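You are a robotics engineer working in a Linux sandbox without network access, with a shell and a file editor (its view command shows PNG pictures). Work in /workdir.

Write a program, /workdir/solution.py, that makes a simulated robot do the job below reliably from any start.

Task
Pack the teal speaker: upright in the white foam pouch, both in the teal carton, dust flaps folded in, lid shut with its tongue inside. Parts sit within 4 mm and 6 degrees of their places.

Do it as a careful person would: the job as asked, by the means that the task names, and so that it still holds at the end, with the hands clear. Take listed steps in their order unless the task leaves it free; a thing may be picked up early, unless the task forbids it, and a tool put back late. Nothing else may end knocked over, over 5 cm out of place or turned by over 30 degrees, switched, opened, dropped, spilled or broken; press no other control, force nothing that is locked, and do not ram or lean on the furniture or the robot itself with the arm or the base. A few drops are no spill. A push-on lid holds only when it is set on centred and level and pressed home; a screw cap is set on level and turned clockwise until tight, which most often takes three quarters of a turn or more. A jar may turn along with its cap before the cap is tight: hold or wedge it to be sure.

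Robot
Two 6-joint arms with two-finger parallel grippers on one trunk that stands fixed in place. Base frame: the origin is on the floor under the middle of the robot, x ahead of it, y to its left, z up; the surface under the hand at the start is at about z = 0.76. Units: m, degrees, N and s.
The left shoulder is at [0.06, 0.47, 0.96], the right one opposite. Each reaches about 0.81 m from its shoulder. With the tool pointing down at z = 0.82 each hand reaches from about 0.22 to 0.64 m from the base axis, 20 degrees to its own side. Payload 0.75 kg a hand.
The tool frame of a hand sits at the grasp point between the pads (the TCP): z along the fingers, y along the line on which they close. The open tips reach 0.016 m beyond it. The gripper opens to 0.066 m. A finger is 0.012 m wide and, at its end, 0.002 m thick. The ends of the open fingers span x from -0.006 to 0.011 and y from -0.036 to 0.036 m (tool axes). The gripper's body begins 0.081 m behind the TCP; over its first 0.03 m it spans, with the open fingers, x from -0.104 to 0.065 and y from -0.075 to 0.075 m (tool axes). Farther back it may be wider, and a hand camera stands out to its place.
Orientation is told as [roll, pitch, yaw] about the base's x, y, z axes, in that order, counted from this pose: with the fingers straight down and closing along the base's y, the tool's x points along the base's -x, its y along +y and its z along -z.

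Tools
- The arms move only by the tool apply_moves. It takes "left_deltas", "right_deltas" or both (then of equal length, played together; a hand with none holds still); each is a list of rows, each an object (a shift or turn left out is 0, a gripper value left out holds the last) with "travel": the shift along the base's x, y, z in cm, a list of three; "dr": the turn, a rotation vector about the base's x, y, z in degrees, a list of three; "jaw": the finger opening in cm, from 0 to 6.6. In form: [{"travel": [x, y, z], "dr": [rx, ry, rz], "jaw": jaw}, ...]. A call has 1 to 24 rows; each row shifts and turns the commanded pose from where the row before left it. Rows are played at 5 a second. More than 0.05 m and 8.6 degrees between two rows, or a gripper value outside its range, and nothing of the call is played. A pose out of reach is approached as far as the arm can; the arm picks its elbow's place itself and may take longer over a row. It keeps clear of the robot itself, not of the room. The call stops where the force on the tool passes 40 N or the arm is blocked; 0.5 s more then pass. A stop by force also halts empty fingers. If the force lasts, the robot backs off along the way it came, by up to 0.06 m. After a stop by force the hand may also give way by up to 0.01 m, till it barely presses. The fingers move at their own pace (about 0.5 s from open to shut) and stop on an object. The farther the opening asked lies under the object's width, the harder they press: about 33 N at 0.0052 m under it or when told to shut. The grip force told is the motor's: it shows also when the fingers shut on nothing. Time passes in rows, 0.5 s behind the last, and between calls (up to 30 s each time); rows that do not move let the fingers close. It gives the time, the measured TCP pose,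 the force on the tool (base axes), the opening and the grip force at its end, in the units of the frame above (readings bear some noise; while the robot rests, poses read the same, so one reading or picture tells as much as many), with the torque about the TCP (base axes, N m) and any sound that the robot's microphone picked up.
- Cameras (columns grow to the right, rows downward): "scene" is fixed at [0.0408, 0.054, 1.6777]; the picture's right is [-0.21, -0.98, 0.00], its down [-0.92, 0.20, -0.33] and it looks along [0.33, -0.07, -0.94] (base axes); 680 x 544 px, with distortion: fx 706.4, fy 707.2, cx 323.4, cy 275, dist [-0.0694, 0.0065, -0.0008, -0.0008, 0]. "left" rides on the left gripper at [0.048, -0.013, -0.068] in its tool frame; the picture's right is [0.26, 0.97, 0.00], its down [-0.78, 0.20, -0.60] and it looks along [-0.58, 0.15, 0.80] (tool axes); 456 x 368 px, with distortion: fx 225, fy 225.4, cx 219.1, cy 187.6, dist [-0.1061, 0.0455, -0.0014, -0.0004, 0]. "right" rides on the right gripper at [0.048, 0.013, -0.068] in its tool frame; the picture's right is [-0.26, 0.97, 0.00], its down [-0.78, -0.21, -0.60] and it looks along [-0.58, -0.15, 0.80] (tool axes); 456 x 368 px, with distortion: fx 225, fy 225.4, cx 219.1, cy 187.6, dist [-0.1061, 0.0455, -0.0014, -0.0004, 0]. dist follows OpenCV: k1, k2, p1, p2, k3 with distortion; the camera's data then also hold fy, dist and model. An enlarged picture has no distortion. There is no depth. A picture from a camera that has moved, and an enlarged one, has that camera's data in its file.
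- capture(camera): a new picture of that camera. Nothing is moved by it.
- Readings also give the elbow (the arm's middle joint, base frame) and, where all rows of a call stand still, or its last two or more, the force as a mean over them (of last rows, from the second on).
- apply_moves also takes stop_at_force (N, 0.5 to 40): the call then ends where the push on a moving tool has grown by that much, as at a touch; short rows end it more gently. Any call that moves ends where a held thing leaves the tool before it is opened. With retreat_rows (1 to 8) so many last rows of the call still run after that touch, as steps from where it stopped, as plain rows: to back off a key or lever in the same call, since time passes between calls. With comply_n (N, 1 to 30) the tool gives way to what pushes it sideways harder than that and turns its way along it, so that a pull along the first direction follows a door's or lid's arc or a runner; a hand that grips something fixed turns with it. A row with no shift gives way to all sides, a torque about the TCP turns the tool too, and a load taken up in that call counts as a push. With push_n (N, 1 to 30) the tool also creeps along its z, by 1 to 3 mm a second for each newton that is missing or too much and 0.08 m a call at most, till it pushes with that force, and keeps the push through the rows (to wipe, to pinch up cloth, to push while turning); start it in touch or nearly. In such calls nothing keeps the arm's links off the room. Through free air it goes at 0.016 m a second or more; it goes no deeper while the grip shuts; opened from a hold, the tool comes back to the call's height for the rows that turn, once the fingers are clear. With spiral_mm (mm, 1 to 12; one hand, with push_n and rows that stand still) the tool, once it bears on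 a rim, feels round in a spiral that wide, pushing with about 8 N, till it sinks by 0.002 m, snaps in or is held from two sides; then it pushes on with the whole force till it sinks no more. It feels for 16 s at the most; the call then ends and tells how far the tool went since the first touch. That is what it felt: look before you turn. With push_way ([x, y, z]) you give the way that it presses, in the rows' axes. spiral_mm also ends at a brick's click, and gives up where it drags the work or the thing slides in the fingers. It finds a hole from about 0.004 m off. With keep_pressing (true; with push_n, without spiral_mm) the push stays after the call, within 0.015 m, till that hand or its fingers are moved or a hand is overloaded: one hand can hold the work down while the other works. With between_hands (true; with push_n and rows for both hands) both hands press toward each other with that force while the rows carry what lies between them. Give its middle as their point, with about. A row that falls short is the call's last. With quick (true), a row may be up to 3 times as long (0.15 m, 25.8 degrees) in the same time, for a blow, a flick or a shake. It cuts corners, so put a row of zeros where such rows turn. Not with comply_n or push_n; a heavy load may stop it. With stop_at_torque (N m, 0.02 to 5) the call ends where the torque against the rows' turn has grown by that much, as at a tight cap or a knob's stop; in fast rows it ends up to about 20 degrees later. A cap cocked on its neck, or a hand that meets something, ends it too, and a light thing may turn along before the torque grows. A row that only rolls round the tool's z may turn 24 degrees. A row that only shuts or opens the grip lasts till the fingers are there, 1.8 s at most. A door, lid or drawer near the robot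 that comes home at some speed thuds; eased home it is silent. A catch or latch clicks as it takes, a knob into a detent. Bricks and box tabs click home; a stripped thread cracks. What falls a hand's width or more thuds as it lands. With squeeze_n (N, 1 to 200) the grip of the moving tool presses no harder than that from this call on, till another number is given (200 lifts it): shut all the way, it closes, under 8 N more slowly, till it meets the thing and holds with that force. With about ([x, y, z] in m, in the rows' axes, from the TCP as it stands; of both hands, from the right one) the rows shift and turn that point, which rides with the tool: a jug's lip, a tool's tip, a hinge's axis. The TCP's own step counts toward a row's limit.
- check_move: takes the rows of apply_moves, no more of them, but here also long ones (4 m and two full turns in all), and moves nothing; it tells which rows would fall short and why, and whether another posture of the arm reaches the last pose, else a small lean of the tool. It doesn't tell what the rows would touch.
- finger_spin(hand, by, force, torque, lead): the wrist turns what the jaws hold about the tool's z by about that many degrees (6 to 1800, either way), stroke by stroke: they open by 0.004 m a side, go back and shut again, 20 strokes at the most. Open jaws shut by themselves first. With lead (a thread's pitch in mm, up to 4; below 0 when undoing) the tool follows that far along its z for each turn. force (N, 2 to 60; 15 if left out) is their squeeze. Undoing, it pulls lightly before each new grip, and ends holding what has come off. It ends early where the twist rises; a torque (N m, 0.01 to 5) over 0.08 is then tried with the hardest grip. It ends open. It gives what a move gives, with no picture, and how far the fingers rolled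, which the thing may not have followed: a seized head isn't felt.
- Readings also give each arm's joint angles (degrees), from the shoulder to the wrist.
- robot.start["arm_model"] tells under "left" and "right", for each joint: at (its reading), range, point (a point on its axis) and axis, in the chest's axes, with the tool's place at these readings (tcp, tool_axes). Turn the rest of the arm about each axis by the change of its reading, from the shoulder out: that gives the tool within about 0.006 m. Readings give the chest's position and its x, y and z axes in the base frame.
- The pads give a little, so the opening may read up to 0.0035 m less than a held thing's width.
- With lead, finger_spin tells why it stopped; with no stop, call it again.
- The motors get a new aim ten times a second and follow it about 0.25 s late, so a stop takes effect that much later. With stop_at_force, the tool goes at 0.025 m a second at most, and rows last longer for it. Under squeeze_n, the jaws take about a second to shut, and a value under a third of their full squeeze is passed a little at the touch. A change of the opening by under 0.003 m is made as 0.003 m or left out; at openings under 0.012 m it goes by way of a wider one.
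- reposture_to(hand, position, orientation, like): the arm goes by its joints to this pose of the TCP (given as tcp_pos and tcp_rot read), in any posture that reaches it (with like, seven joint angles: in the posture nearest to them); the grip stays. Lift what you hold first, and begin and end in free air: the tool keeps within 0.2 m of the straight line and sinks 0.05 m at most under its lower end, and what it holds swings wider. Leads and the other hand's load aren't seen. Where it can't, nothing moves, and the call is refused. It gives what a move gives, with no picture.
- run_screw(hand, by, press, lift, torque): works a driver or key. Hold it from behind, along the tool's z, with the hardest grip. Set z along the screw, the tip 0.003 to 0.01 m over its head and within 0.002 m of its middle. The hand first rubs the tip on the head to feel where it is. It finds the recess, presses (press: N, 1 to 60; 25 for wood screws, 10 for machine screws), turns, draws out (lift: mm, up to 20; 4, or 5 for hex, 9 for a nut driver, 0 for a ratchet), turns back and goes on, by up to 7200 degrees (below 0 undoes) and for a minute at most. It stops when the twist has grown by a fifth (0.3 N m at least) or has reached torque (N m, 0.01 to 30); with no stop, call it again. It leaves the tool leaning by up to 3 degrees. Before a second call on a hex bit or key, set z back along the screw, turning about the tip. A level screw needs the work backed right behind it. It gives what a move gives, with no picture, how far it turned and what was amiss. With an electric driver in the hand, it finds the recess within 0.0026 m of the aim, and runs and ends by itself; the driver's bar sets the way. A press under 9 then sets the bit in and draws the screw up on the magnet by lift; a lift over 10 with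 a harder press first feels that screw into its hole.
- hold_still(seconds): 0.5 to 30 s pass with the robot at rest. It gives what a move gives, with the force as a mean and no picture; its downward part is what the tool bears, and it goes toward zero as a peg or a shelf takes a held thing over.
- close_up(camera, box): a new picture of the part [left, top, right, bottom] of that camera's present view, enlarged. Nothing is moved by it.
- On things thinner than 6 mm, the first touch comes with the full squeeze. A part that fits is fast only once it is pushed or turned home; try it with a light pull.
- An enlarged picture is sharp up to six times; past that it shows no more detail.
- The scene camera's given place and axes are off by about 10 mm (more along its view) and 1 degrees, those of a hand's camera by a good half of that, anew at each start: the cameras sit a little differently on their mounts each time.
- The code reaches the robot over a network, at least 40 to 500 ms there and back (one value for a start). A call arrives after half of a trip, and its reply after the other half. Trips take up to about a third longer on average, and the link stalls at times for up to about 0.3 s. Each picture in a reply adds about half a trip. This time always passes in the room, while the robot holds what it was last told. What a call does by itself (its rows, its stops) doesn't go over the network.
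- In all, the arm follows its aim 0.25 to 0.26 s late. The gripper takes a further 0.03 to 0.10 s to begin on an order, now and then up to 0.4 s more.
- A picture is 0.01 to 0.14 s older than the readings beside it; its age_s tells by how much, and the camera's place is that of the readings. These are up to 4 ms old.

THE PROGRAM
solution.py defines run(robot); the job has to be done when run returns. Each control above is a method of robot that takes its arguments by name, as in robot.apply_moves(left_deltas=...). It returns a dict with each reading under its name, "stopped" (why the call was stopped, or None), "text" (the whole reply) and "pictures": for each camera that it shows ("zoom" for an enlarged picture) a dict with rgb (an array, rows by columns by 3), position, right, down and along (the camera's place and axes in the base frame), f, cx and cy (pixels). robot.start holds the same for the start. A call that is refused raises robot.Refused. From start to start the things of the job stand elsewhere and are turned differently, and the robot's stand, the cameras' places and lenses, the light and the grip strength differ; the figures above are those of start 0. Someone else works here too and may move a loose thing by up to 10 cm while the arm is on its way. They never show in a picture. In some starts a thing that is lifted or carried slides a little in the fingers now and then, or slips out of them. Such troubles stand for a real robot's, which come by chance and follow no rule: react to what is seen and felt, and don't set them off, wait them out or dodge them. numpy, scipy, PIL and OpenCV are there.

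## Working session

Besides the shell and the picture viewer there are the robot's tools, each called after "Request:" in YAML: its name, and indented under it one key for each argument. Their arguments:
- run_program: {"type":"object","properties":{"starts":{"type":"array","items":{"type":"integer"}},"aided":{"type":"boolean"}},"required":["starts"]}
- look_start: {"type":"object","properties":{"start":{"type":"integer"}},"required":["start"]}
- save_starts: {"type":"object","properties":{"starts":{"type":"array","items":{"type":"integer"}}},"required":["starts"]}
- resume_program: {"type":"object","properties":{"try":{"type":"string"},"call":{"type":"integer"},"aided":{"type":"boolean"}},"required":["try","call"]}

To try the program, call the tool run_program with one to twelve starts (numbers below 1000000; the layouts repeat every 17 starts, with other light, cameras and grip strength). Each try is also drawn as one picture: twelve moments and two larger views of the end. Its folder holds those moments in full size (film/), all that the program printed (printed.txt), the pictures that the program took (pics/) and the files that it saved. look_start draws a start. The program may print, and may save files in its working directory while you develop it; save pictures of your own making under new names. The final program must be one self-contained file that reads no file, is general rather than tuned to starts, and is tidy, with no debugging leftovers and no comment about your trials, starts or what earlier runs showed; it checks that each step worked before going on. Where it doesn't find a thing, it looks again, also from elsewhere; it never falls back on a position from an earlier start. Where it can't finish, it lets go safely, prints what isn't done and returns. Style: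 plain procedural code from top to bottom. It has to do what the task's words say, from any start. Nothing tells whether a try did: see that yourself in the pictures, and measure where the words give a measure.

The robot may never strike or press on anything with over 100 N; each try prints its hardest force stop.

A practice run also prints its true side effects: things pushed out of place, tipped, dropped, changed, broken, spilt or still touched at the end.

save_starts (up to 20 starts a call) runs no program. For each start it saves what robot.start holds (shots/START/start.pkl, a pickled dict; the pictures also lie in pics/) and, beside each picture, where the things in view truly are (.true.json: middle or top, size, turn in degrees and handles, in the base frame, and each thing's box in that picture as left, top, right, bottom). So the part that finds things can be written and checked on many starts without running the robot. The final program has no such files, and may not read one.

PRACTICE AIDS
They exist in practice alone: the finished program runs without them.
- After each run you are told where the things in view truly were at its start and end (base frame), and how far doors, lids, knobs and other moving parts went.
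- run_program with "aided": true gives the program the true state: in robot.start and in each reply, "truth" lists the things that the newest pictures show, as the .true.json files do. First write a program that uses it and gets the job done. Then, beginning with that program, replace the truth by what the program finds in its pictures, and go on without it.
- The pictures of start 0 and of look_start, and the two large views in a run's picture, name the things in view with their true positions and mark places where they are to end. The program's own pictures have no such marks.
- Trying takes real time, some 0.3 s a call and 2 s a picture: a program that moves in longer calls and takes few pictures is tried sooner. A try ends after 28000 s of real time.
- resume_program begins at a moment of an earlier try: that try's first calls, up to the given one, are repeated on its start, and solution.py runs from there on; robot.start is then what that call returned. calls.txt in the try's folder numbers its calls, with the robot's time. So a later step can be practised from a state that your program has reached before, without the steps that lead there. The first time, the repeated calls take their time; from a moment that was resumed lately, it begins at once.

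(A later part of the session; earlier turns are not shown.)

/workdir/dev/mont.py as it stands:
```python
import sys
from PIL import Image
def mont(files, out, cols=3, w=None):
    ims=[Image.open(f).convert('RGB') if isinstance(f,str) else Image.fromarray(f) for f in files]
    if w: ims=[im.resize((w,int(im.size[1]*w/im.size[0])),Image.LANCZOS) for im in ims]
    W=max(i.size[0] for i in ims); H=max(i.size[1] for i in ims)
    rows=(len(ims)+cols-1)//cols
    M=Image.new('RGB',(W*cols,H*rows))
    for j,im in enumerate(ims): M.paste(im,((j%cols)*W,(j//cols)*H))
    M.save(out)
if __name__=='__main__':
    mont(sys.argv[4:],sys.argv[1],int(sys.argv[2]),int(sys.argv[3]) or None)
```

```bash
cd /workdir; cat src/f_plan.py src/g_carry.py src/h_fold.py src/z_run.py; cat dev/build.sh
```

```text
# ---------------------------------------------------------------- planning

GRIP_DEPTH = {'speaker': 0.013, 'pouch': 0.010}
HAND_BOXES = np.array([[(-0.006, -0.041, 0.004), (0.011, 0.041, 0.016)],        # fingers
                       [(-0.013, -0.050, -0.014), (0.014, 0.050, 0.004)],
                       [(-0.023, -0.062, -0.039), (0.019, 0.062, -0.014)],
                       [(-0.030, -0.075, -0.081), (0.026, 0.075, -0.039)],
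                       [(0.020, -0.035, -0.100), (0.085, 0.035, -0.052)],       # camera
                       [(-0.104, -0.075, -0.200), (0.085, 0.075, -0.081)]])     # body
FLIPS = (np.eye(4), frame(rz(np.pi)))


def obstacles(things, but=()):
    points = [apply(thing['pose'], thing['points']) for thing in things.values()
              if thing['pose'] is not None and thing['name'] not in but]
    return np.concatenate(points + [[(0, 0, 0)]])


def room(points, T, boxes):
    """The least distance from some points to boxes that stand at the pose T."""
    P = apply(inv(T), points)[:, None]
    return norm(np.maximum(np.maximum(boxes[:, 0] - P, P - boxes[:, 1]), 0), axis=2).min()


def box_of(thing):
    return np.array([[thing['mesh']['V'].min(0), thing['mesh']['V'].max(0)]])


def room_for(arm, points, H):
    """The room round a hand at the pose H and round what it holds."""
    load = room(points, H @ arm['hold'], box_of(arm['held'])) if arm['held'] else np.inf
    return min(load, room(points, H, HAND_BOXES))


def pose_cost(arm, points, H, point, most):
    """How awkward a working pose is; infinite where it is out of reach or too tight."""
    pose = leaned(arm, H, point, most, spare=2 * DEG) if norm(H[:2, 3] - arm['shoulder'][:2]) < 0.7 else None
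    gap = -1 if pose is None else room(points, pose, HAND_BOXES)
    if gap < 0.004:
        return np.inf
    q = joints_for(arm, pose)
    return (tilt_of(pose @ inv(H)) / (4 * DEG) + max(0, 0.02 - gap) / 0.004
            + max(0, 40 * DEG - q[2]) / (15 * DEG) + (q[5] / (120 * DEG)) ** 2)


def grips(arms, things, name):
    """The ways to hold a thing across its width, as (cost, arm, the thing's pose in the hand)."""
    thing = things[name]
    if thing['pose'] is None:
        return [(0, arm, arm['hold']) for arm in arms if arm['held'] is thing]
    points, found = obstacles(things, but=[name]), []
    middle = [0, box_of(thing)[0, :, 1].mean(), HEIGHT[name] - GRIP_DEPTH[name]]
    for arm, flip, pitch in itertools.product(arms, FLIPS, np.array([0, -10, 10, -20, 20]) * DEG):
        grip = frame(flip[:3, :3] @ ry(pitch) @ DOWN, middle) @ frame(p=-TIP)
        cost = pose_cost(arm, points, thing['pose'] @ grip, TIP, 5 * DEG) + abs(pitch) / (7 * DEG)
        found += [(cost, arm, inv(grip))] if cost < np.inf else []
    return found


def best_way(options, points, place, heights):
    """The cheapest of some grips to bring a thing down over a place, as (cost, arm, hold, flip)."""
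    best = (np.inf, None, None, None)
    for (cost, arm, hold), flip in itertools.product(options, FLIPS):
        for height, most in zip(heights, (3 * DEG, 0)):
            if cost < best[0]:
                cost += pose_cost(arm, points, place @ flip @ shift(z=height) @ inv(hold), hold[:3, 3], most)
        if cost < best[0]:
            best = (cost, arm, hold, flip)
    return best


def way_into(arms, things, name, container):
    rim = HEIGHT[container]
    return best_way(grips(arms, things, name), obstacles(things, but=[name, container]),
                    things[container]['pose'], (rim + 0.006, rim + GRIP_DEPTH[name] - HEIGHT[name]))


def transfers(things):
    return [pair for pair in (('speaker', 'pouch'), ('pouch', 'carton')) if pair[0] in things]


def hitch(arms, things):
    """How awkward the transfers that remain are; one that no arm can make counts heavily."""
    return sum(min(way_into(arms, things, *pair)[0], limit) for pair, limit in zip(transfers(things), (60, 25)))


def free_places(arms, things, area, name):
    """Free places for a thing on the bench, those that both arms reach well first."""
    points, found = obstacles(things, but=[name]) * [1, 1, 0] + [0, 0, TABLE], []
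    for yaw in np.arange(0, 180, 30) * DEG:
        half = np.abs(rz(yaw)[:2, :2]) @ HALF_SIZE[name]
        for x, y in itertools.product(*map(np.arange, area[0] + half, area[1] - half, (0.02, 0.02))):
            place = frame(rz(yaw), [x, y, TABLE])
            gap = room(points, place, box_of(things[name]))
            far = max(norm((place[:3, 3] - arm['shoulder'])[:2]) for arm in arms)
            if gap > 0.02:
                found.append((max(far, 0.54) + max(0, 0.055 - gap), place))
    return [place for _, place in sorted(found, key=lambda entry: entry[0])]


def way_aside(arms, things, area, name):
    """The best place to set a thing down for what follows, as (cost, arm, hold, place)."""
    options, points = grips(arms, things, name), obstacles(things, but=[name])
    best, tried = (np.inf, None, None, None), 0
    for place in free_places(arms, things, area, name) if options else ():
        cost, arm, hold, flip = best_way(options, points, place, (0.02, 0))
        if cost < np.inf:
            cost = cost / 2 + hitch(arms, dict(things, **{name: dict(things[name], pose=place)}))
            best, tried = min(best, (cost, arm, hold, place @ flip), key=lambda entry: entry[0]), tried + 1
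        if tried > (12 if best[0] < 12 else 120):
            break
    return best


def next_move(arms, things, area):
    """What to carry next, as (name, arm, hold, goal); the goal is a container's name or a place."""
    name, container = transfers(things)[0]
    held = [arm['held']['name'] for arm in arms if arm['held']]
    if held in ([], [name]):
        cost, arm, hold, _ = way_into(arms, things, name, container)
        moves = [(hitch(arms, things) if not held else cost, name, arm, hold, container)] if arm else []
    else:
        moves = []
    for other in held or [other for other in ('pouch', 'speaker') if other in things]:
        if not moves or min(move[0] for move in moves) > 12:
            cost, arm, hold, place = way_aside(arms, things, area, other)
            moves += [(cost + 6, other, arm, hold, place)] if arm else []
    if not moves:
        raise Trouble('no arm can bring the %s to the %s' % (name, container))
    return min(moves, key=lambda entry: entry[0])[1:]


# ---------------------------------------------------------------- picking and placing

CARRY_HEIGHTS = (0.11, 0.135, 0.16, 0.19)
FLOOR = {'pouch': 0.0031, 'carton': 0.0015}


def carry(arm, things, H, heights=CARRY_HEIGHTS):
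    """Bring the load to the pose H, at the lowest height that clears the other things."""
    points = obstacles(things)
    for height in heights:
        via = [lifted(arm, hand(arm), height), lifted(arm, H, height)]
        if all(room_for(arm, points, hand(arm, q)) > 0.01 for q in line_to(arm, via[1], 0.015, via[0])):
            break
    move(arm, [*via, H], step=0.025)


def lower(arm, above, H, point):
    """Go down from one pose to another, and come back if something is in the way."""
    now = hand(arm)
    astray = frame((now @ inv(above))[:3, :3], apply(H, point)) @ frame(p=-apply(H, point))
    move(arm, [astray @ H], step=0.012)
    if apply(hand(arm), point)[2] > apply(H, point)[2] + 0.005:
        move(arm, [now])
        raise Trouble('the %s hand met something on its way down' % arm['side'])


def measure_hold(arm):
    """See how the load sits in the fingers; the empty pouch gives too much to be measured."""
    thing = arm['held']
    if arm['gap'] < 0.02:
        arm['held'] = None
        raise Trouble('the %s is not in the fingers' % thing['name'])
    if thing['name'] == 'pouch' and not thing['contents']:
        return
    pic, _ = hand_picture(arm, apply(hand(arm) @ arm['hold'], padded(thing['mesh'], 0.008)))
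    T, quality = fit(pic, thing['mesh'], inv(arm['mount']) @ arm['hold'], in_hand(arm)[:1], (0.01, 0.05), 0.005)
    if quality < 0.3:
        raise Trouble('the %s has moved in the fingers' % thing['name'])
    arm['hold'] = arm['mount'] @ T


def pick(arm, things, name, hold):
    """Take a thing across its width so that it has the pose 'hold' in the hand."""
    thing = things[name]

    def over(rise, lean):
        return within_reach(arm, shift(z=rise) @ thing['pose'] @ inv(hold), TIP, lean * DEG)

    view_from_above(arm, things, name, yaw_of(thing['pose'] @ inv(hold) @ frame(DOWN)), doubt=0.03)
    move(arm, [over(0.04, 25)])
    look(arm, things, name, doubt=0.008)
    above = over(GRIP_DEPTH[name] + 0.007, 12)
    move(arm, [above], step=0.015)
    settle(arm, above, TIP)
    lower(arm, above, over(0.001, 9), TIP)
    settle(arm, over(0, 9), TIP, within=0.0015)
    set_jaw(arm, 0, squeeze_n=25 if name == 'speaker' or thing['contents'] else 3)
    arm.update(held=thing, hold=inv(hand(arm)) @ thing['pose'])
    thing.update(pose=None, touches=thing['touches'] + 1)
    move(arm, [lifted(arm, hand(arm), 0.025)], step=0.012)
    measure_hold(arm)


def let_go(arm):
    """Ease the grip, open the fingers a little and rise; returns the load's last pose."""
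    pose = hand(arm) @ arm['hold']
    set_jaw(arm, 0, squeeze_n=3)
    set_jaw(arm, min(2 * HALF_SIZE[arm['held']['name']][1] + 0.004, WIDE))
    arm['held'] = None
    move(arm, [lifted(arm, hand(arm), apply(hand(arm), TIP)[2] - TABLE + 0.04)], step=0.015, squeeze_n=200)
    return pose


def load_at(arm, pose, lean):
    return within_reach(arm, pose @ inv(arm['hold']), arm['hold'][:3, 3], lean * DEG)


def set_down(arm, things, place):
    """Stand the load on the bench."""
    thing = arm['held']
    carry(arm, things, load_at(arm, shift(z=0.02) @ place, 10), (0.02, *CARRY_HEIGHTS))
    measure_hold(arm)
    lower(arm, load_at(arm, shift(z=0.02) @ place, 10), load_at(arm, shift(z=-0.001) @ place, 3), arm['hold'][:3, 3])
    pose = let_go(arm)
    thing['pose'] = frame(rz(yaw_of(pose)), [*pose[:2, 3], TABLE])
    view_from_above(arm, things, thing['name'])


def side_view(arm, things, container, H):
    """The pose beside H from which the camera best fixes a container's place, past the load."""
    thing, points, found = things[container], obstacles(things), []
    for aside, back, height in itertools.product((-0.115, -0.085, 0.085, 0.115), (-0.005, 0.025), (0.11, 0.15, 0.19)):
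        V = lifted(arm, frame(p=H[:3, :2] @ [back, aside] * [1, 1, 0]) @ H, height)
        if reaches(arm, V) and room_for(arm, points, V) > 0.012:
            T = inv(V @ arm['mount']) @ thing['pose']
            edges = outline(thing['mesh'], T, in_hand(arm), step=0.005)
            seen = is_strong(edges) & in_view(arm['lens'], pixels(arm['lens'], apply(T, edges['P'])), 12)
            rows = np.c_[edges['N'][:, :2], np.cross(edges['P'], edges['N'])[:, 2] / 0.03][seen]
            firmness = np.linalg.eigvalsh(rows.T @ rows)[0]
            found.append((np.sqrt(abs(firmness)) - tilt_of(V @ inv(H)) / (15 * DEG) - 8 * height, V))
    if not found:
        raise Trouble('there is no view of the %s' % container)
    return max(found, key=lambda entry: entry[0])[1]


def put_into(arm, things, container):
    """Lower the load into a container till the fingertips are at the rim, and let it go."""
    thing, target, rim = arm['held'], things[container], HEIGHT[container]
    flip = way_into([arm], things, thing['name'], container)[3]

    def at(height, lean):
        return load_at(arm, target['pose'] @ flip @ shift(z=height), lean)

    carry(arm, things, side_view(arm, things, container, at(rim + 0.015, 15)))
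    look(arm, things, container, doubt=0.025)
    carry(arm, things, at(rim + 0.015, 15))
    measure_hold(arm)
    foot = arm['hold'][:3, 3]
    move(arm, [at(rim + 0.007, 8)])
    settle(arm, at(rim + 0.007, 8), foot)
    lower(arm, at(rim + 0.007, 8), at(rim - 0.012, 6), foot)
    tips = apply(inv(arm['hold']), TIP + [(-0.005, 0, 0), (0.005, 0, 0)])[:, 2].min()
    lower(arm, at(rim - 0.012, 6), at(rim + 0.007 - tips, 3), foot)
    settle(arm, at(rim + 0.002 - tips, 3), foot)
    let_go(arm)
    thing['pose'] = target['pose'] @ flip @ shift(z=FLOOR[container])
    target['touches'] += 1
    check_seat(arm, things, thing['name'], container)


def check_seat(arm, things, name, container):
    """See that a thing sits in its container; from then on it counts as a part of it."""
    thing, target = things[name], things[container]
    seat = inv(target['pose']) @ thing['pose']
    pic, T = view_from_above(arm, things, container, doubt=0.015)
    U, quality = fit(pic, thing['mesh'], T @ seat, [*in_hand(arm), moved(target['shell'], T)], (0.005, 0.02), 0.004)
    seat = inv(T) @ U
    print(name, quality, to_six(seat) * np.repeat([1000, 1 / DEG], 3))
    target['contents'].append(moved(thing['mesh'], seat))
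    shape(target, target['shell'])
    del things[name]


# ---------------------------------------------------------------- folding
# A hinge's frame has x along the crease and y towards the carton's middle.

HINGES = [frame(rz(end * np.pi / 2), [end * FLAP_HINGE[0], -0.004, FLAP_HINGE[1]]) for end in (1, -1)]
HINGES += [shift(0, *LID_HINGE)]
LENGTHS = (FLAP_LENGTH, FLAP_LENGTH, LID_LENGTH)
LAP = 0.012    # how far a fingertip reaches past the free edge that it pushes


def stroke(length, start, end):
    """The way of a fingertip that gets behind a flap, lifts it and presses it down."""
    def arc(radius, angle):
        return np.array([0, radius * np.cos(angle), radius * np.sin(angle)])

    upright, step = min(start, np.pi / 2), 0.005 / length
    way = [arc(length, a) - [0, 0, LAP + 0.01 * (a - upright)] for a in np.arange(start, upright, -step)]
    way += [arc(length - LAP, a) for a in np.linspace(upright, end, int((upright - end) / step) + 2)]
    return [way[0] + [0, -0.008, 0], *way]


def stroke_poses(arm, things, part, way):
    """The open hand's poses that take one fingertip along a way, and how awkward they are."""
    hinge, best = things['carton']['pose'] @ HINGES[part], (np.inf, None)
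    for flip, side in zip(FLIPS, (-1, 1)):
        tip = TIP + [0, side * WIDE / 2, 0]
        poses = [leaned(arm, hinge @ frame(flip[:3, :3] @ DOWN, p) @ frame(p=-tip), tip, 25 * DEG) for p in way]
        if all(H is not None for H in poses):
            spins = np.array([joints_for(arm, H)[5] for H in poses])
            cost = max(tilt_of(H @ frame(DOWN)) for H in poses) / (5 * DEG) + (np.abs(spins).max() / (120 * DEG)) ** 2
            best = min(best, (cost, poses), key=lambda entry: entry[0])
    return best


def fold(arm, things, part, end):
    """Fold a dust flap or the lid in to that angle with the inside of one open finger."""
    carton = things['carton']
    way = stroke(LENGTHS[part], carton['folds'][part], end)
    poses = stroke_poses(arm, things, part, way)[1]
    if poses is None:
        raise Trouble('the %s arm does not reach round the carton' % arm['side'])
    move(arm, [lifted(arm, hand(arm), OVER_ALL), lifted(arm, poses[0], OVER_ALL), poses[0]], jaw=WIDE)
    settle(arm, poses[0], TIP, within=0.003)
    carton['touches'] += 1
    return poses


# ---------------------------------------------------------------- the job

def distance(arm, thing):
    return norm((thing['pose'][:3, 3] - arm['shoulder'])[:2])


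def give_way(arms, arm):
    for other in arms:
        if other is not arm:
            park(other)


def take_stock(robot, arms, things, error):
    """Find the things; returns the work area and the scene camera's error, seen by a hand."""
    area = np.array(work_area(survey(robot, arms, things), things))
    sighted = {name: thing['pose'] for name, thing in things.items() if thing['pose'] is not None}
    for name in sighted:
        things[name]['pose'] = shift(*error) @ sighted[name]
    if not any(arm['held'] for arm in arms):
        name = 'pouch' if 'pouch' in things else 'carton'
        arm = min(arms, key=lambda arm: distance(arm, things[name]))
        if is_ready(arm):
            view_from_above(arm, things, name, doubt=0.03)
        else:
            get_ready(arm, things, name)
        error = (things[name]['pose'] - sighted.pop(name))[:2, 3]
        for name in sighted:
            things[name]['pose'] = shift(*error) @ sighted[name]
    return area + error, error


def make_ready(arms, arm, things):
    give_way(arms, arm)
    if not is_ready(arm):
        names = [name for name in things if name != 'speaker']
        get_ready(arm, things, min(names, key=lambda name: distance(arm, things[name]) - 0.15 * (name == 'pouch')))


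def carry_next(arms, things, area):
    name, arm, hold, goal = next_move(arms, things, area)
    make_ready(arms, arm, things)
    if not arm['held']:
        pick(arm, things, name, hold)
    if isinstance(goal, str):
        put_into(arm, things, goal)
    else:
        set_down(arm, things, goal)


def run(robot):
    arms, things = [new_arm(robot, side) for side in ('left', 'right')], new_things()
    area, error = None, np.zeros(2)
    for _ in range(3):
        try:
            area, error = take_stock(robot, arms, things, error)
            while transfers(things):
                carry_next(arms, things, area)
            break
        except Trouble as trouble:
            print(trouble)
    return arms, things
#!/bin/sh
cat /workdir/src/*.py > /workdir/main.py
```

```bash
cd /workdir; cat dev/exp.py dev/dbg.py solution.py; ls runs/017_start5 runs/017_start5/film runs/017_start5/pics; cat runs/017_start5/printed.txt | tail -60
```

```text
from dbg import *
class X:
    def __init__(s, robot, run='012_start5', call=156):
        s.robot, s.arms, s.things, s.area = restore(robot, run, call); s.arm = s.arms[0]; s.carton = s.things['carton']
    def see(s, tag, H=None, tip=TIP):
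        s.robot.capture(camera='left'); t = S['truth']
        log(tag, f't={clock()}', None if H is None else err(s.arm, H, tip), 'F', S.get('F'), 'car', (np.array(t['carton']['centre'])*1000).round(), t['carton']['yaw'], 't', t['carton'].get('tilt'), [t[k]['now'] for k in ('f+', 'f-', 'lid', 'tongue')])
    def poses_for(s, hinge, way, gap):
        arm = s.arm; hinge, best = s.carton['pose'] @ hinge, (np.inf, None)
        for flip, side in zip(FLIPS, (-1, 1)):
            poses = [leaned(arm, hinge @ frame(flip[:3, :3] @ DOWN, p) @ frame(p=-TIP-[0, side*gap/2, 0]), TIP, 25 * DEG) for p in way]
            if all(H is not None for H in poses):
                best = min(best, (np.abs([joints_for(arm, H)[5] for H in poses]).max(), poses), key=lambda e: e[0])
        return best[1]
    def play(s, poses, n, tag):
        for idx in np.array_split(np.arange(len(poses)), n):
            r = drive(s.arm, [joints_for(s.arm, poses[i]) for i in idx], touching=True); S['F'] = r['left_force']; s.see(tag, poses[idx[-1]])
    def up(s, h=OVER_ALL): move(s.arm, [lifted(s.arm, hand(s.arm), h)]); s.see('up')
    def flaps(s):
        arm = s.arm
        for part in (0, 1):
            poses = s.poses_for(HINGES[part], stroke(FLAP_LENGTH, 135*DEG, 0), 0.036)
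            move(arm, [lifted(arm, hand(arm), OVER_ALL), lifted(arm, poses[0], OVER_ALL), poses[0]], jaw=0.036)
            settle(arm, poses[0], TIP, within=0.002)
            drive(arm, [joints_for(arm, H) for H in poses[1:]], touching=True)
        s.up(0.16)
def slanted(p, az, lean, gap_side=0):
    return frame(rz(az+np.pi) @ ry(-lean) @ DOWN, p) @ frame(p=-TIP)
def arc(r, a): return np.array([0, LID_HINGE[0]+r*np.cos(a)-0.005*np.sin(a), LID_HINGE[1]+r*np.sin(a)+0.005*np.cos(a)])
"""Development wrapper: logs truth, calls and fit overlays of main.py."""
import sys, time, pickle, os; sys.path.insert(0, '/workdir')
import numpy as np, cv2
import main as m
from main import *
from PIL import Image
np.set_printoptions(precision=2, suppress=True, linewidth=200)
S = dict(truth={}, n=0, calls=0, out=open('dbg.txt', 'w'), t0=time.time(), fits=[])
NAMES = {'teal carton': 'carton', 'white foam pouch': 'pouch', 'teal speaker': 'speaker', 'left teal dust flap': 'f+', 'right teal dust flap': 'f-', 'teal carton lid': 'lid', 'tongue of the teal carton': 'tongue'}
def log(*a):
    print(f"[{S['calls']}]", *a, file=S['out'], flush=True)
def note(r):
    for t in r.get('truth') or []:
        if t['name'] in NAMES: S['truth'][NAMES[t['name']]] = t
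def state(short=False):
    o = []
    for n, t in sorted(S['truth'].items()):
        if short and n not in ('pouch', 'speaker'): continue
        o.append(f"{n} {t['now']}" if 'now' in t else f"{n[:3]} {np.round(np.array(t['centre'])*1000).astype(int).tolist()} {t.get('yaw')} t{t.get('tilt')}")
    return ' '.join(o)
def true_pose(n):
    t = S['truth'][n]; return frame(rz(t['yaw']*DEG), [*t['centre'][:2], t['centre'][2]-t['size'][2]/2])
def six(T): x = to_six(T); return np.r_[x[:3]*1000, x[3:]/DEG]
class Proxy:
    def __init__(s, robot): s.r = robot; s.start = robot.start; s.Refused = robot.Refused; note(robot.start)
    def __getattr__(s, k):
        f = getattr(s.r, k)
        def call(**kw):
            r = f(**kw); S['calls'] += 1; note(r); S['clock'] = r.get('clock', S.get('clock', 0))
            extra = [l for l in r['text'].split('\n') if l and not l.startswith(('left_', 'right_', 'chest', 'clock', 'taken', 'left joints', 'right joints', 'truth')) and 'times;' not in l]
            if r.get('stopped') or extra: log('  !', k, r.get('stopped'), ' | '.join(extra)[:300])
            return r
        return call
def overlay(pic, mesh, T, others, q, use=None):
    e = m.outline(mesh, T, others); img = pic['rgb'].copy()
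    for p, s in zip(pixels(pic, apply(T, e['P'])), is_strong(e)):
        if np.abs(p).max() < 3000: cv2.circle(img, tuple(np.round(p*16).astype(int)), 16, (255, 0, 0) if s else (0, 0, 255), -1, cv2.LINE_AA, 4)
    cv2.putText(img, f"{S['n']} c{S['calls']} q{q:.2f}", (4, 16), 0, 0.55, (255, 255, 0), 2)
    Image.fromarray(img).save(f"fit_{S['n']:03d}.jpg", quality=85); S['n'] += 1
_fit = m.fit
def fit(pic, mesh, T, others=(), *a, **k):
    U, q = _fit(pic, mesh, T, others, *a, **k); overlay(pic, mesh, U, others, q); S['q'] = q
    return U, q
m.fit = fit
def wrap(name, before=None, after=None):
    f = getattr(m, name)
    def g(*a, **k):
        x = before(*a, **k) if before else None
        try: r = f(*a, **k)
        except Trouble as e: log('FAIL', name, e, 'fit', S['n']-1, S.get('q')); raise
        if after: after(x, r, *a, **k)
        return r
    setattr(m, name, g); globals()[name] = g
def clock(): return S.get('clock', 0)
def after_look(before, r, arm, things, name, *a, **k):
    T = hand(arm) @ arm['mount'] @ r[1]
    log('look', arm['side'][0], name, 'fit', S['n']-1, f"q{S['q']:.2f}", 'change', six(inv(before) @ things[name]['pose'])[[0, 1, 2, 5]].round(1), 'tilt', (T[:2, 2]/DEG).round(1),
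        *(('vs truth', ((things[name]['pose']-true_pose(name))[:3, 3]*1000).round(1)) if name in S['truth'] else ()))
wrap('look', lambda arm, things, name, *a, **k: things[name]['pose'], after_look)
wrap('find_fingers', None, lambda x, r, arm: log('fingers', arm['side'][0], f'q{r[1]:.2f}', six(inv(arm['given']) @ r[0])))
wrap('find_in_scene', None, lambda x, r, robot, pic, thing: log('scene', thing['name'], f"q{S.get('q', 0):.2f}", None if r is None else six(r)[[0, 1, 5]].round()))
err = lambda arm, H, point: ((apply(hand(arm), point)-apply(H, point))*1000).round(1)
def before_settle(arm, H, point, **k): S['settle'] = (H, point, [err(arm, H, point)])
def after_settle(x, r, arm, H, point, **k): log('  settle', *S.pop('settle')[2], 'turn', six(inv(H) @ hand(arm))[3:].round(1))
wrap('settle', before_settle, after_settle)
wrap('drive', None, lambda x, r, arm, *a, **k: 'settle' in S and S['settle'][2].append(err(arm, *S['settle'][:2])))
wrap('set_jaw', None, lambda x, r, arm, gap, **k: log('  jaw', gap, k, arm['gap'], r.get(arm['side']+'_finger_force')))
wrap('lower', None, lambda x, r, arm, above, H, point: log('  lower', err(arm, H, point)))
wrap('measure_hold', lambda arm: arm['hold'], lambda x, r, arm: log('hold', 'fit', S['n']-1, f"q{S['q']:.2f}", 'gap', arm['gap'], 'change', six(inv(x @ shift(z=0.08)) @ arm['hold'] @ shift(z=0.08)).round(1), 'tips', (apply(inv(arm['hold']), TIP)*1000).round(1), state(True)))
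wrap('next_move', None, lambda x, r, *a: log('== move', r[0], r[1]['side'], 'pitch', round(tilt_of(frame(DOWN) @ r[2])/DEG), r[3] if isinstance(r[3], str) else six(r[3])[[0, 1, 5]].round(), f't={clock()} real={time.time()-S["t0"]:.0f}'))
def checkpoint(arms, things, area=None, *a):
    pickle.dump(([{k: v for k, v in arm.items() if k != 'robot'} for arm in arms], things, area, S['truth']), open(f"ck_{S['calls']}.pkl", 'wb'))
    log('checkpoint', S['calls'], state(), f't={clock()} real={time.time()-S["t0"]:.0f}')
def restore(robot, run, call):
    arms, things, area, truth = pickle.load(open(f'/workdir/runs/{run}/ck_{call}.pkl', 'rb'))
    S['calls'] = call; S['truth'] = truth; robot = Proxy(robot)
    for arm in arms:
        arm['robot'] = robot
        if 'sag' not in arm: arm['sag'] = arm['lead']-arm['way']*PLAY
    return robot, arms, things, area
wrap('carry_next', None, lambda x, r, *a: checkpoint(*a))
import sys; sys.path.insert(0, '/workdir/dev')
from exp import *
def run(robot):
    x = X(robot); L, R = x.arms; carton = x.carton; robot = x.robot
    carton['folds'][2] = 152*DEG; shape(carton, carton_mesh(carton['folds']))
    view_from_above(L, x.things, 'carton')
    place = frame(rz(0), [0.36, 0.06, TABLE])
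    grip = min((frame(f[:3, :3] @ DOWN, [0, 0.03425, 0.103]) @ frame(p=-TIP) for f in FLIPS), key=lambda g: abs(joints_for(L, carton['pose'] @ g)[5]))
    over = lambda z: shift(z=z) @ carton['pose'] @ grip
    move(L, [over(0.025)], jaw=0.026); settle(L, over(0.025), TIP); move(L, [over(0)], step=0.012); settle(L, over(0), TIP, within=0.0015)
    set_jaw(L, 0, squeeze_n=20); x.see('pinched')
    move(L, [over(0.012)], step=0.008); x.see('lifted'); log(state())
    move(L, [shift(z=0.012) @ place @ grip], step=0.012); x.see('carried'); log(state())
    move(L, [shift(z=-0.001) @ place @ grip], step=0.008, touching=True); x.see('down')
    carton['pose'] = levelled(hand(L) @ inv(grip), 0); carton['touches'] += 1
    set_jaw(L, 0.02); move(L, [shift(z=0.04) @ hand(L)], step=0.015, squeeze_n=200)
    view_from_above(L, x.things, 'carton'); log(state()); CL = carton['pose']
    x.flaps()
    poses = x.poses_for(HINGES[2], stroke(LID_LENGTH+0.004, 150*DEG, 84*DEG), WIDE)
    move(L, [lifted(L, poses[0], OVER_ALL), poses[0]], jaw=WIDE)
    drive(L, [joints_for(L, H) for H in poses[1:]], touching=True); x.up()
    carton['folds'] = np.array([42, 42, 101, 100])*DEG; shape(carton, carton_mesh(carton['folds']))
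    hold = lambda z, y=0.015: CL @ slanted([0, y, 0.1205+z], 90*DEG, 60*DEG)
    move(L, [hold(0.06, 0.10)], jaw=0.062)
    try: look(L, x.things, 'carton'); CL = carton['pose']
    except Trouble: pass
    CR = CL; push = lambda a, r=0.052: CR @ slanted(arc(r, a*DEG), -90*DEG, 60*DEG)
    move(R, [shift(y=-0.07, z=0.02) @ push(115)])
    try: look(R, x.things, 'carton'); CR = carton['pose']
    except Trouble: pass
    checkpoint(x.arms, x.things); pickle.dump((CL, CR), open('poses.pkl', 'wb'))
    move(L, [hold(0.03)], step=0.015); settle(L, hold(0.03), TIP, within=0.002)
    move(L, [hold(0)], step=0.012, touching=True); x.see('hold', hold(0))
    move(R, [push(115)], jaw=0.0); settle(R, push(115), TIP, within=0.002)
    def go(a, b):
        r = drive(R, [joints_for(R, push(u)) for u in np.linspace(a, b, int(abs(a-b)/4)+2)[1:]], touching=True); S['F'] = r['right_force']
        x.see(f'push {b} {err(R, push(b), TIP)}')
    go(115, 60); go(60, 52); go(52, 46)
    move(L, [hold(0.012, 0.05), hold(0.02, 0.09)], step=0.015); x.see('released'); at = 46
    for a in (20, 13, 9, 5, 0, -4, -8): go(at, a); at = a
    move(R, [shift(z=0.05) @ hand(R)]); x.see('end'); robot.capture(camera='right')
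    checkpoint(x.arms, x.things)
runs/017_start5:
calls.txt
ck_192.pkl
ck_223.pkl
dbg.txt
film
film.png
fit_000.jpg
fit_001.jpg
fit_002.jpg
fit_003.jpg
fit_004.jpg
fit_005.jpg
pics
poses.pkl
printed.txt
solution.py

runs/017_start5/film:
00_290s.png
01_306s.png
02_306s.png
03_327s.png
04_327s.png
05_348s.png
06_348s.png
07_368s.png
08_368s.png
09_389s.png
10_389s.png
11_404s.png

runs/017_start5/pics:
190_zoom.json
190_zoom.png
192_zoom.json
192_zoom.png
197_left.json
197_left.png
199_left.json
199_left.png
202_left.json
202_left.png
204_left.json
204_left.png
208_zoom.json
208_zoom.png
217_left.json
217_left.png
222_left.json
222_left.png
225_zoom.json
225_zoom.png
226_zoom.json
226_zoom.png
228_zoom.json
228_zoom.png
229_zoom.json
229_zoom.png
234_left.json
234_left.png
238_left.json
238_left.png
240_left.json
240_left.png
242_left.json
242_left.png
244_left.json
244_left.png
247_left.json
247_left.png
249_left.json
249_left.png
251_left.json
251_left.png
253_left.json
253_left.png
255_left.json
255_left.png
257_left.json
257_left.png
259_left.json
259_left.png
261_left.json
261_left.png
262_right.json
262_right.png
```

View /workdir/runs/017_start5/film.png

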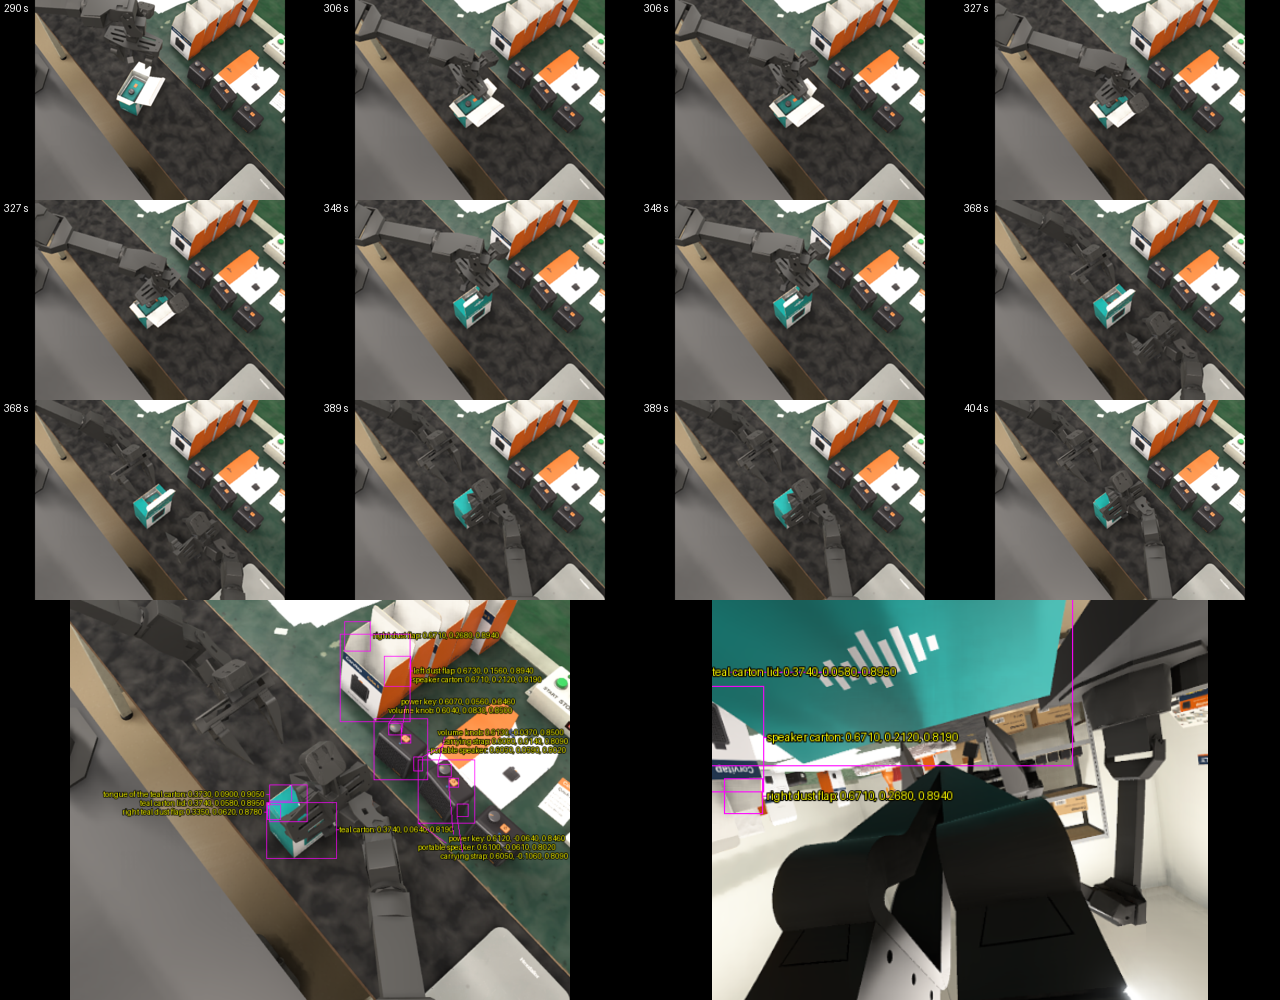

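```bash
cd /workdir; tail -40 runs/017_start5/dbg.txt; tail -20 runs/017_start5/calls.txt; cd runs/017_start5/pics; python3 /workdir/dev/mont.py /tmp/m.png 3 456 247_left.png 249_left.png 253_left.png 255_left.png 259_left.png 261_left.png 262_right.png; cat ../../../shots/0/pics/*scene*.true.json | head -120
```

```text
[158] look l carton fit 0 q0.67 change [-0.9 -0.4  1.6  0.5] tilt [ 0.  -0.2] vs truth [-11.3  -4.7   0.1]
[160]   settle [-1.3  2.  -0.2] [-0.1  0.  -1.1] turn [0.4 0.2 0.1]
[161]   settle [-1.1  0.7 -0.3] turn [ 0.2 -0.3  0.1]
[162]   jaw 0 {'squeeze_n': 20} 0.0006 23.1
[163] pinched t=300.7 None F None car [358. 148. 819.] 25.0 t 0 [133.1, 133.0, 152.3, 100.4]
[165] lifted t=303.0 None F None car [358. 149. 829.] 25.0 t 2 [133.1, 133.0, 152.3, 100.4]
[165] car [358, 149, 829] 25.0 t2 f+ 133.1 f- 133.0 lid 152.3 pou [355, 148, 820] 23.0 t2 spe [354, 148, 827] 22.0 t2 tongue 100.4
[167] carried t=306.5 None F None car [372.  66. 825.] 1.0 t 2 [133.2, 133.0, 152.4, 100.4]
[167] car [372, 66, 825] 1.0 t2 f+ 133.2 f- 133.0 lid 152.4 pou [369, 67, 816] -2.0 t2 spe [368, 67, 823] -3.0 t2 tongue 100.4
[169] down t=308.5 None F None car [374.  64. 820.] 1.0 t 1 [133.2, 133.0, 152.5, 100.4]
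[170]   jaw 0.02 {} 0.0204 0.1
[173] look l carton fit 1 q0.69 change [ 1.3 -0.8  0.3  0.5] tilt [-0.2 -0.4] vs truth [-12.1  -5.5   0.6]
[173] car [374, 64, 819] 1.0 t0 f+ 133.1 f- 133.1 lid 152.6 pou [371, 65, 809] -2.0 t0 spe [370, 65, 816] -3.0 t0 tongue 100.4
[175]   settle [-0.5  2.3 -3.8] [-0.7 -1.6 -4.8] turn [0.2 0.2 0.3]
[176]   ! apply_moves None heard: thud
[178]   settle [-0.3  1.2  3.8] [-0.8  1.5  0.3] turn [0.1 0.  0.3]
[179]   ! apply_moves None heard: thud
[181] up t=338.3 None F None car [374.  64. 819.] 1.0 t 0 [42.7, 42.3, 152.8, 100.5]
[185] up t=349.8 None F None car [374.  64. 819.] 1.0 t 0 [42.9, 42.6, 99.3, 100.5]
[189] look l carton fit 3 q0.71 change [ 0.6  9.7 -0.1  0.3] tilt [ 0.  -0.9] vs truth [-11.6   4.2   0.5]
[192] FAIL look the carton is not where it was seen before fit 5 0.48812664907651715
[192] checkpoint 192 car [374, 64, 819] 1.0 t0 f+ 42.9 f- 42.6 lid 99.3 pou [371, 64, 809] -2.0 t0 spe [370, 65, 816] -3.0 t0 tongue 100.5 t=363.7 real=192
[194]   settle [-2.7  1.7 -5. ] [ 0.5 -0.2  1.4] turn [-0.3 -0.1 -0.2]
[195]   ! apply_moves None heard: thud
[196] hold t=371.2 [-0.2  0.9  0.4] F None car [374.  64. 819.] 1.0 t 0 [1.5, -0.0, 101.9, 100.5]
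[198]   settle [-2.2 -0.8 -5. ] [ 0.1  0.1 -3.8] turn [-0.1  0.2  0.5]
[200] push 60 [ 0.4  0.6 -2.5] t=378.6 None F [-6.2, -7.6, -0.2] car [374.  64. 819.] 1.0 t 0 [1.8, -0.0, 57.4, 100.5]
[202] push 52 [ 1.1 -0.4 -1.9] t=380.7 None F [-5.8, -7.1, 0.9] car [374.  64. 819.] 1.0 t 0 [1.9, -0.0, 50.1, 100.5]
[204] push 46 [ 0.7 -0.6 -1.6] t=382.7 None F [-4.5, -5.3, 1.8] car [374.  64. 819.] 1.0 t 0 [2.0, -0.0, 44.1, 100.5]
[206] released t=386.1 None F [-4.5, -5.3, 1.8] car [374.  64. 819.] 1.0 t 0 [8.0, 8.0, 43.8, 100.5]
[208] push 20 [ 0.4 -1.2 -2.4] t=389.0 None F [-4.9, -7.2, 2.1] car [374.  64. 819.] 1.0 t 0 [3.0, 3.0, 16.4, 100.5]
[210] push 13 [-0.  -0.9 -1.9] t=390.9 None F [-4.6, -7.3, 1.9] car [374.  64. 819.] 1.0 t 0 [2.0, 2.0, 9.8, 100.5]
[212] push 9 [ 0.5 -0.7 -1.7] t=392.8 None F [-4.1, -6.7, 3.1] car [374.  64. 819.] 1.0 t 0 [1.5, 1.5, 6.2, 100.5]
[214] push 5 [ 0.1 -0.9 -2.7] t=394.7 None F [-5.0, -6.9, 2.0] car [374.  64. 819.] 1.0 t 0 [0.8, 0.8, 1.4, 100.5]
[215]   ! apply_moves None heard: thud
[216] push 0 [0.8 0.  0.7] t=396.6 None F [-4.5, -6.0, 3.9] car [374.  64. 819.] 1.0 t 0 [0.6, 0.6, -0.0, 100.5]
[218] push -4 [1.  1.7 4.2] t=398.6 None F [-2.1, -4.1, 5.9] car [374.  64. 819.] 1.0 t 0 [0.6, 0.6, -0.0, 100.5]
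[220] push -8 [0.6 2.3 7.7] t=400.4 None F [1.0, 1.5, 6.7] car [374.  64. 819.] 1.0 t 0 [0.6, 0.6, -0.0, 100.5]
[222] end t=402.6 None F [1.0, 1.5, 6.7] car [374.  64. 819.] 1.0 t 0 [5.3, 5.3, 31.0, 100.5]
[223] checkpoint 223 car [374, 64, 819] 1.0 t0 f+ 5.3 f- 5.3 lid 31.0 pou [371, 65, 809] -2.0 t0 spe [370, 65, 816] -3.0 t0 tongue 100.5 t=402.6 real=345
204 383.1 s capture
205 386.1 s apply_moves
206 386.5 s capture
207 389.0 s apply_moves
208 389.4 s capture
209 390.9 s apply_moves
210 391.3 s capture
211 392.8 s apply_moves
212 393.2 s capture
213 394.7 s apply_moves
214 395.1 s capture
215 396.6 s apply_moves
216 397.0 s capture
217 398.6 s apply_moves
218 398.9 s capture
219 400.4 s apply_moves
220 400.8 s capture
221 402.6 s apply_moves
222 403.0 s capture
223 403.6 s capture
{"time_s": 0.0, "things": [{"name": "teal carton", "centre": [0.386, 0.155, 0.819], "size": [0.113, 0.07, 0.118], "yaw": -56.0, "tilt": 0, "foot_top_z": [0.76, 0.877], "box": [110, 199, 228, 325]}, {"name": "white foam pouch", "centre": [0.435, -0.034, 0.805], "size": [0.101, 0.062, 0.09], "yaw": 177.0, "tilt": 0, "foot_top_z": [0.76, 0.85], "box": [279, 156, 337, 256]}, {"name": "teal speaker", "centre": [0.297, -0.122, 0.808], "size": [0.087, 0.052, 0.096], "yaw": 43.0, "tilt": 0, "foot_top_z": [0.76, 0.856], "box": [357, 249, 436, 329]}, {"name": "right teal dust flap", "centre": [0.347, 0.21, 0.889], "handles": [[0.343, 0.219, 0.899]], "moves": "turns", "axis": [-0.83, -0.56, 0.0], "pivot": [0.355, 0.202, 0.876], "now": 132.0, "shut_open": [0.0, 90.0], "box": [96, 262, 148, 304]}, {"name": "teal carton lid", "centre": [0.337, 0.122, 0.899], "handles": [[0.321, 0.111, 0.916]], "moves": "turns", "axis": [0.56, -0.83, 0.0], "pivot": [0.358, 0.136, 0.878], "now": 140.1, "shut_open": [0.0, 90.0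], "box": [147, 235, 243, 318]}, {"name": "tongue of the teal carton", "centre": [0.32, 0.111, 0.926], "moves": "turns", "axis": [-0.56, 0.83, 0.0], "pivot": [0.315, 0.108, 0.921], "now": 100.0, "shut_open": [90.0, 0.0], "box": [166, 245, 241, 317]}, {"name": "left teal dust flap", "centre": [0.422, 0.098, 0.889], "handles": [[0.429, 0.092, 0.899]], "moves": "turns", "axis": [0.83, 0.56, 0.0], "pivot": [0.417, 0.109, 0.876], "now": 132.0, "shut_open": [0.0, 90.0], "box": [179, 185, 225, 235]}, {"name": "right dust flap", "centre": [0.621, 0.268, 0.894], "handles": [[0.62, 0.268, 0.907]], "moves": "turns", "axis": [-1.0, -0.02, 0.0], "pivot": [0.62, 0.268, 0.876], "now": 90.0, "shut_open": [0.0, 90.0], "box": [44, 76, 58, 124]}, {"name": "tuck flap", "centre": [0.653, 0.213, 0.952], "moves": "turns", "axis": [0.02, -1.0, 0.0], "pivot": [0.655, 0.213, 0.945], "now": 12.0, "shut_open": [90.0, 0.0], "box": [37, 28, 121, 50]}, {"name": "left dust flap", "centre": [0.623, 0.156, 0.894], "handles": [[0.621, 0.156, 0.907]], "moves": "turns", "axis": [1.0, 0.02, 0.0], "pivot": [0.621, 0.156, 0.876], "now": 90.0, "shut_open": [0.0, 90.0], "box": [128, 52, 143, 107]}, {"name": "volume knob", "centre": [0.554, 0.083, 0.85], "handles": [[0.554, 0.083, 0.851]], "moves": "turns", "axis": [0.0, 0.0, -1.0], "pivot": [0.554, 0.083, 0.845], "now": 60.0, "shut_open": [0.0, 120.0], "box": [194, 122, 212, 139]}, {"name": "carton lid", "centre": [0.655, 0.213, 0.911], "handles": [[0.655, 0.213, 0.937]], "moves": "turns", "axis": [-0.02, 1.0, 0.0], "pivot": [0.655, 0.213, 0.878], "now": 90.0, "shut_open": [0.0, 90.0], "box": [41, 33, 135, 83]}, {"name": "volume knob", "centre": [0.565, -0.157, 0.85], "handles": [[0.565, -0.157, 0.851]], "moves": "turns", "axis": [0.0, 0.0, -1.0], "pivot": [0.565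, -0.157, 0.845], "now": 60.0, "shut_open": [0.0, 120.0], "box": [367, 84, 383, 101]}, {"name": "power key", "centre": [0.557, 0.056, 0.846], "handles": [[0.557, 0.056, 0.848]], "moves": "slides", "axis": [0.0, 0.0, -1.0], "now": -0.0, "shut_open": [0.0, 0.002], "box": [217, 121, 230, 131]}, {"name": "power key", "centre": [0.562, -0.064, 0.846], "handles": [[0.562, -0.064, 0.848]], "moves": "slides", "axis": [0.0, 0.0, -1.0], "now": -0.0, "shut_open": [0.0, 0.002], "box": [304, 103, 316, 112]}, {"name": "volume knob", "centre": [0.563, -0.037, 0.85], "handles": [[0.563, -0.037, 0.851]], "moves": "turns", "axis": [0.0, 0.0, -1.0], "pivot": [0.563, -0.037, 0.845], "now": 60.0, "shut_open": [0.0, 120.0], "box": [282, 100, 298, 117]}]}
```

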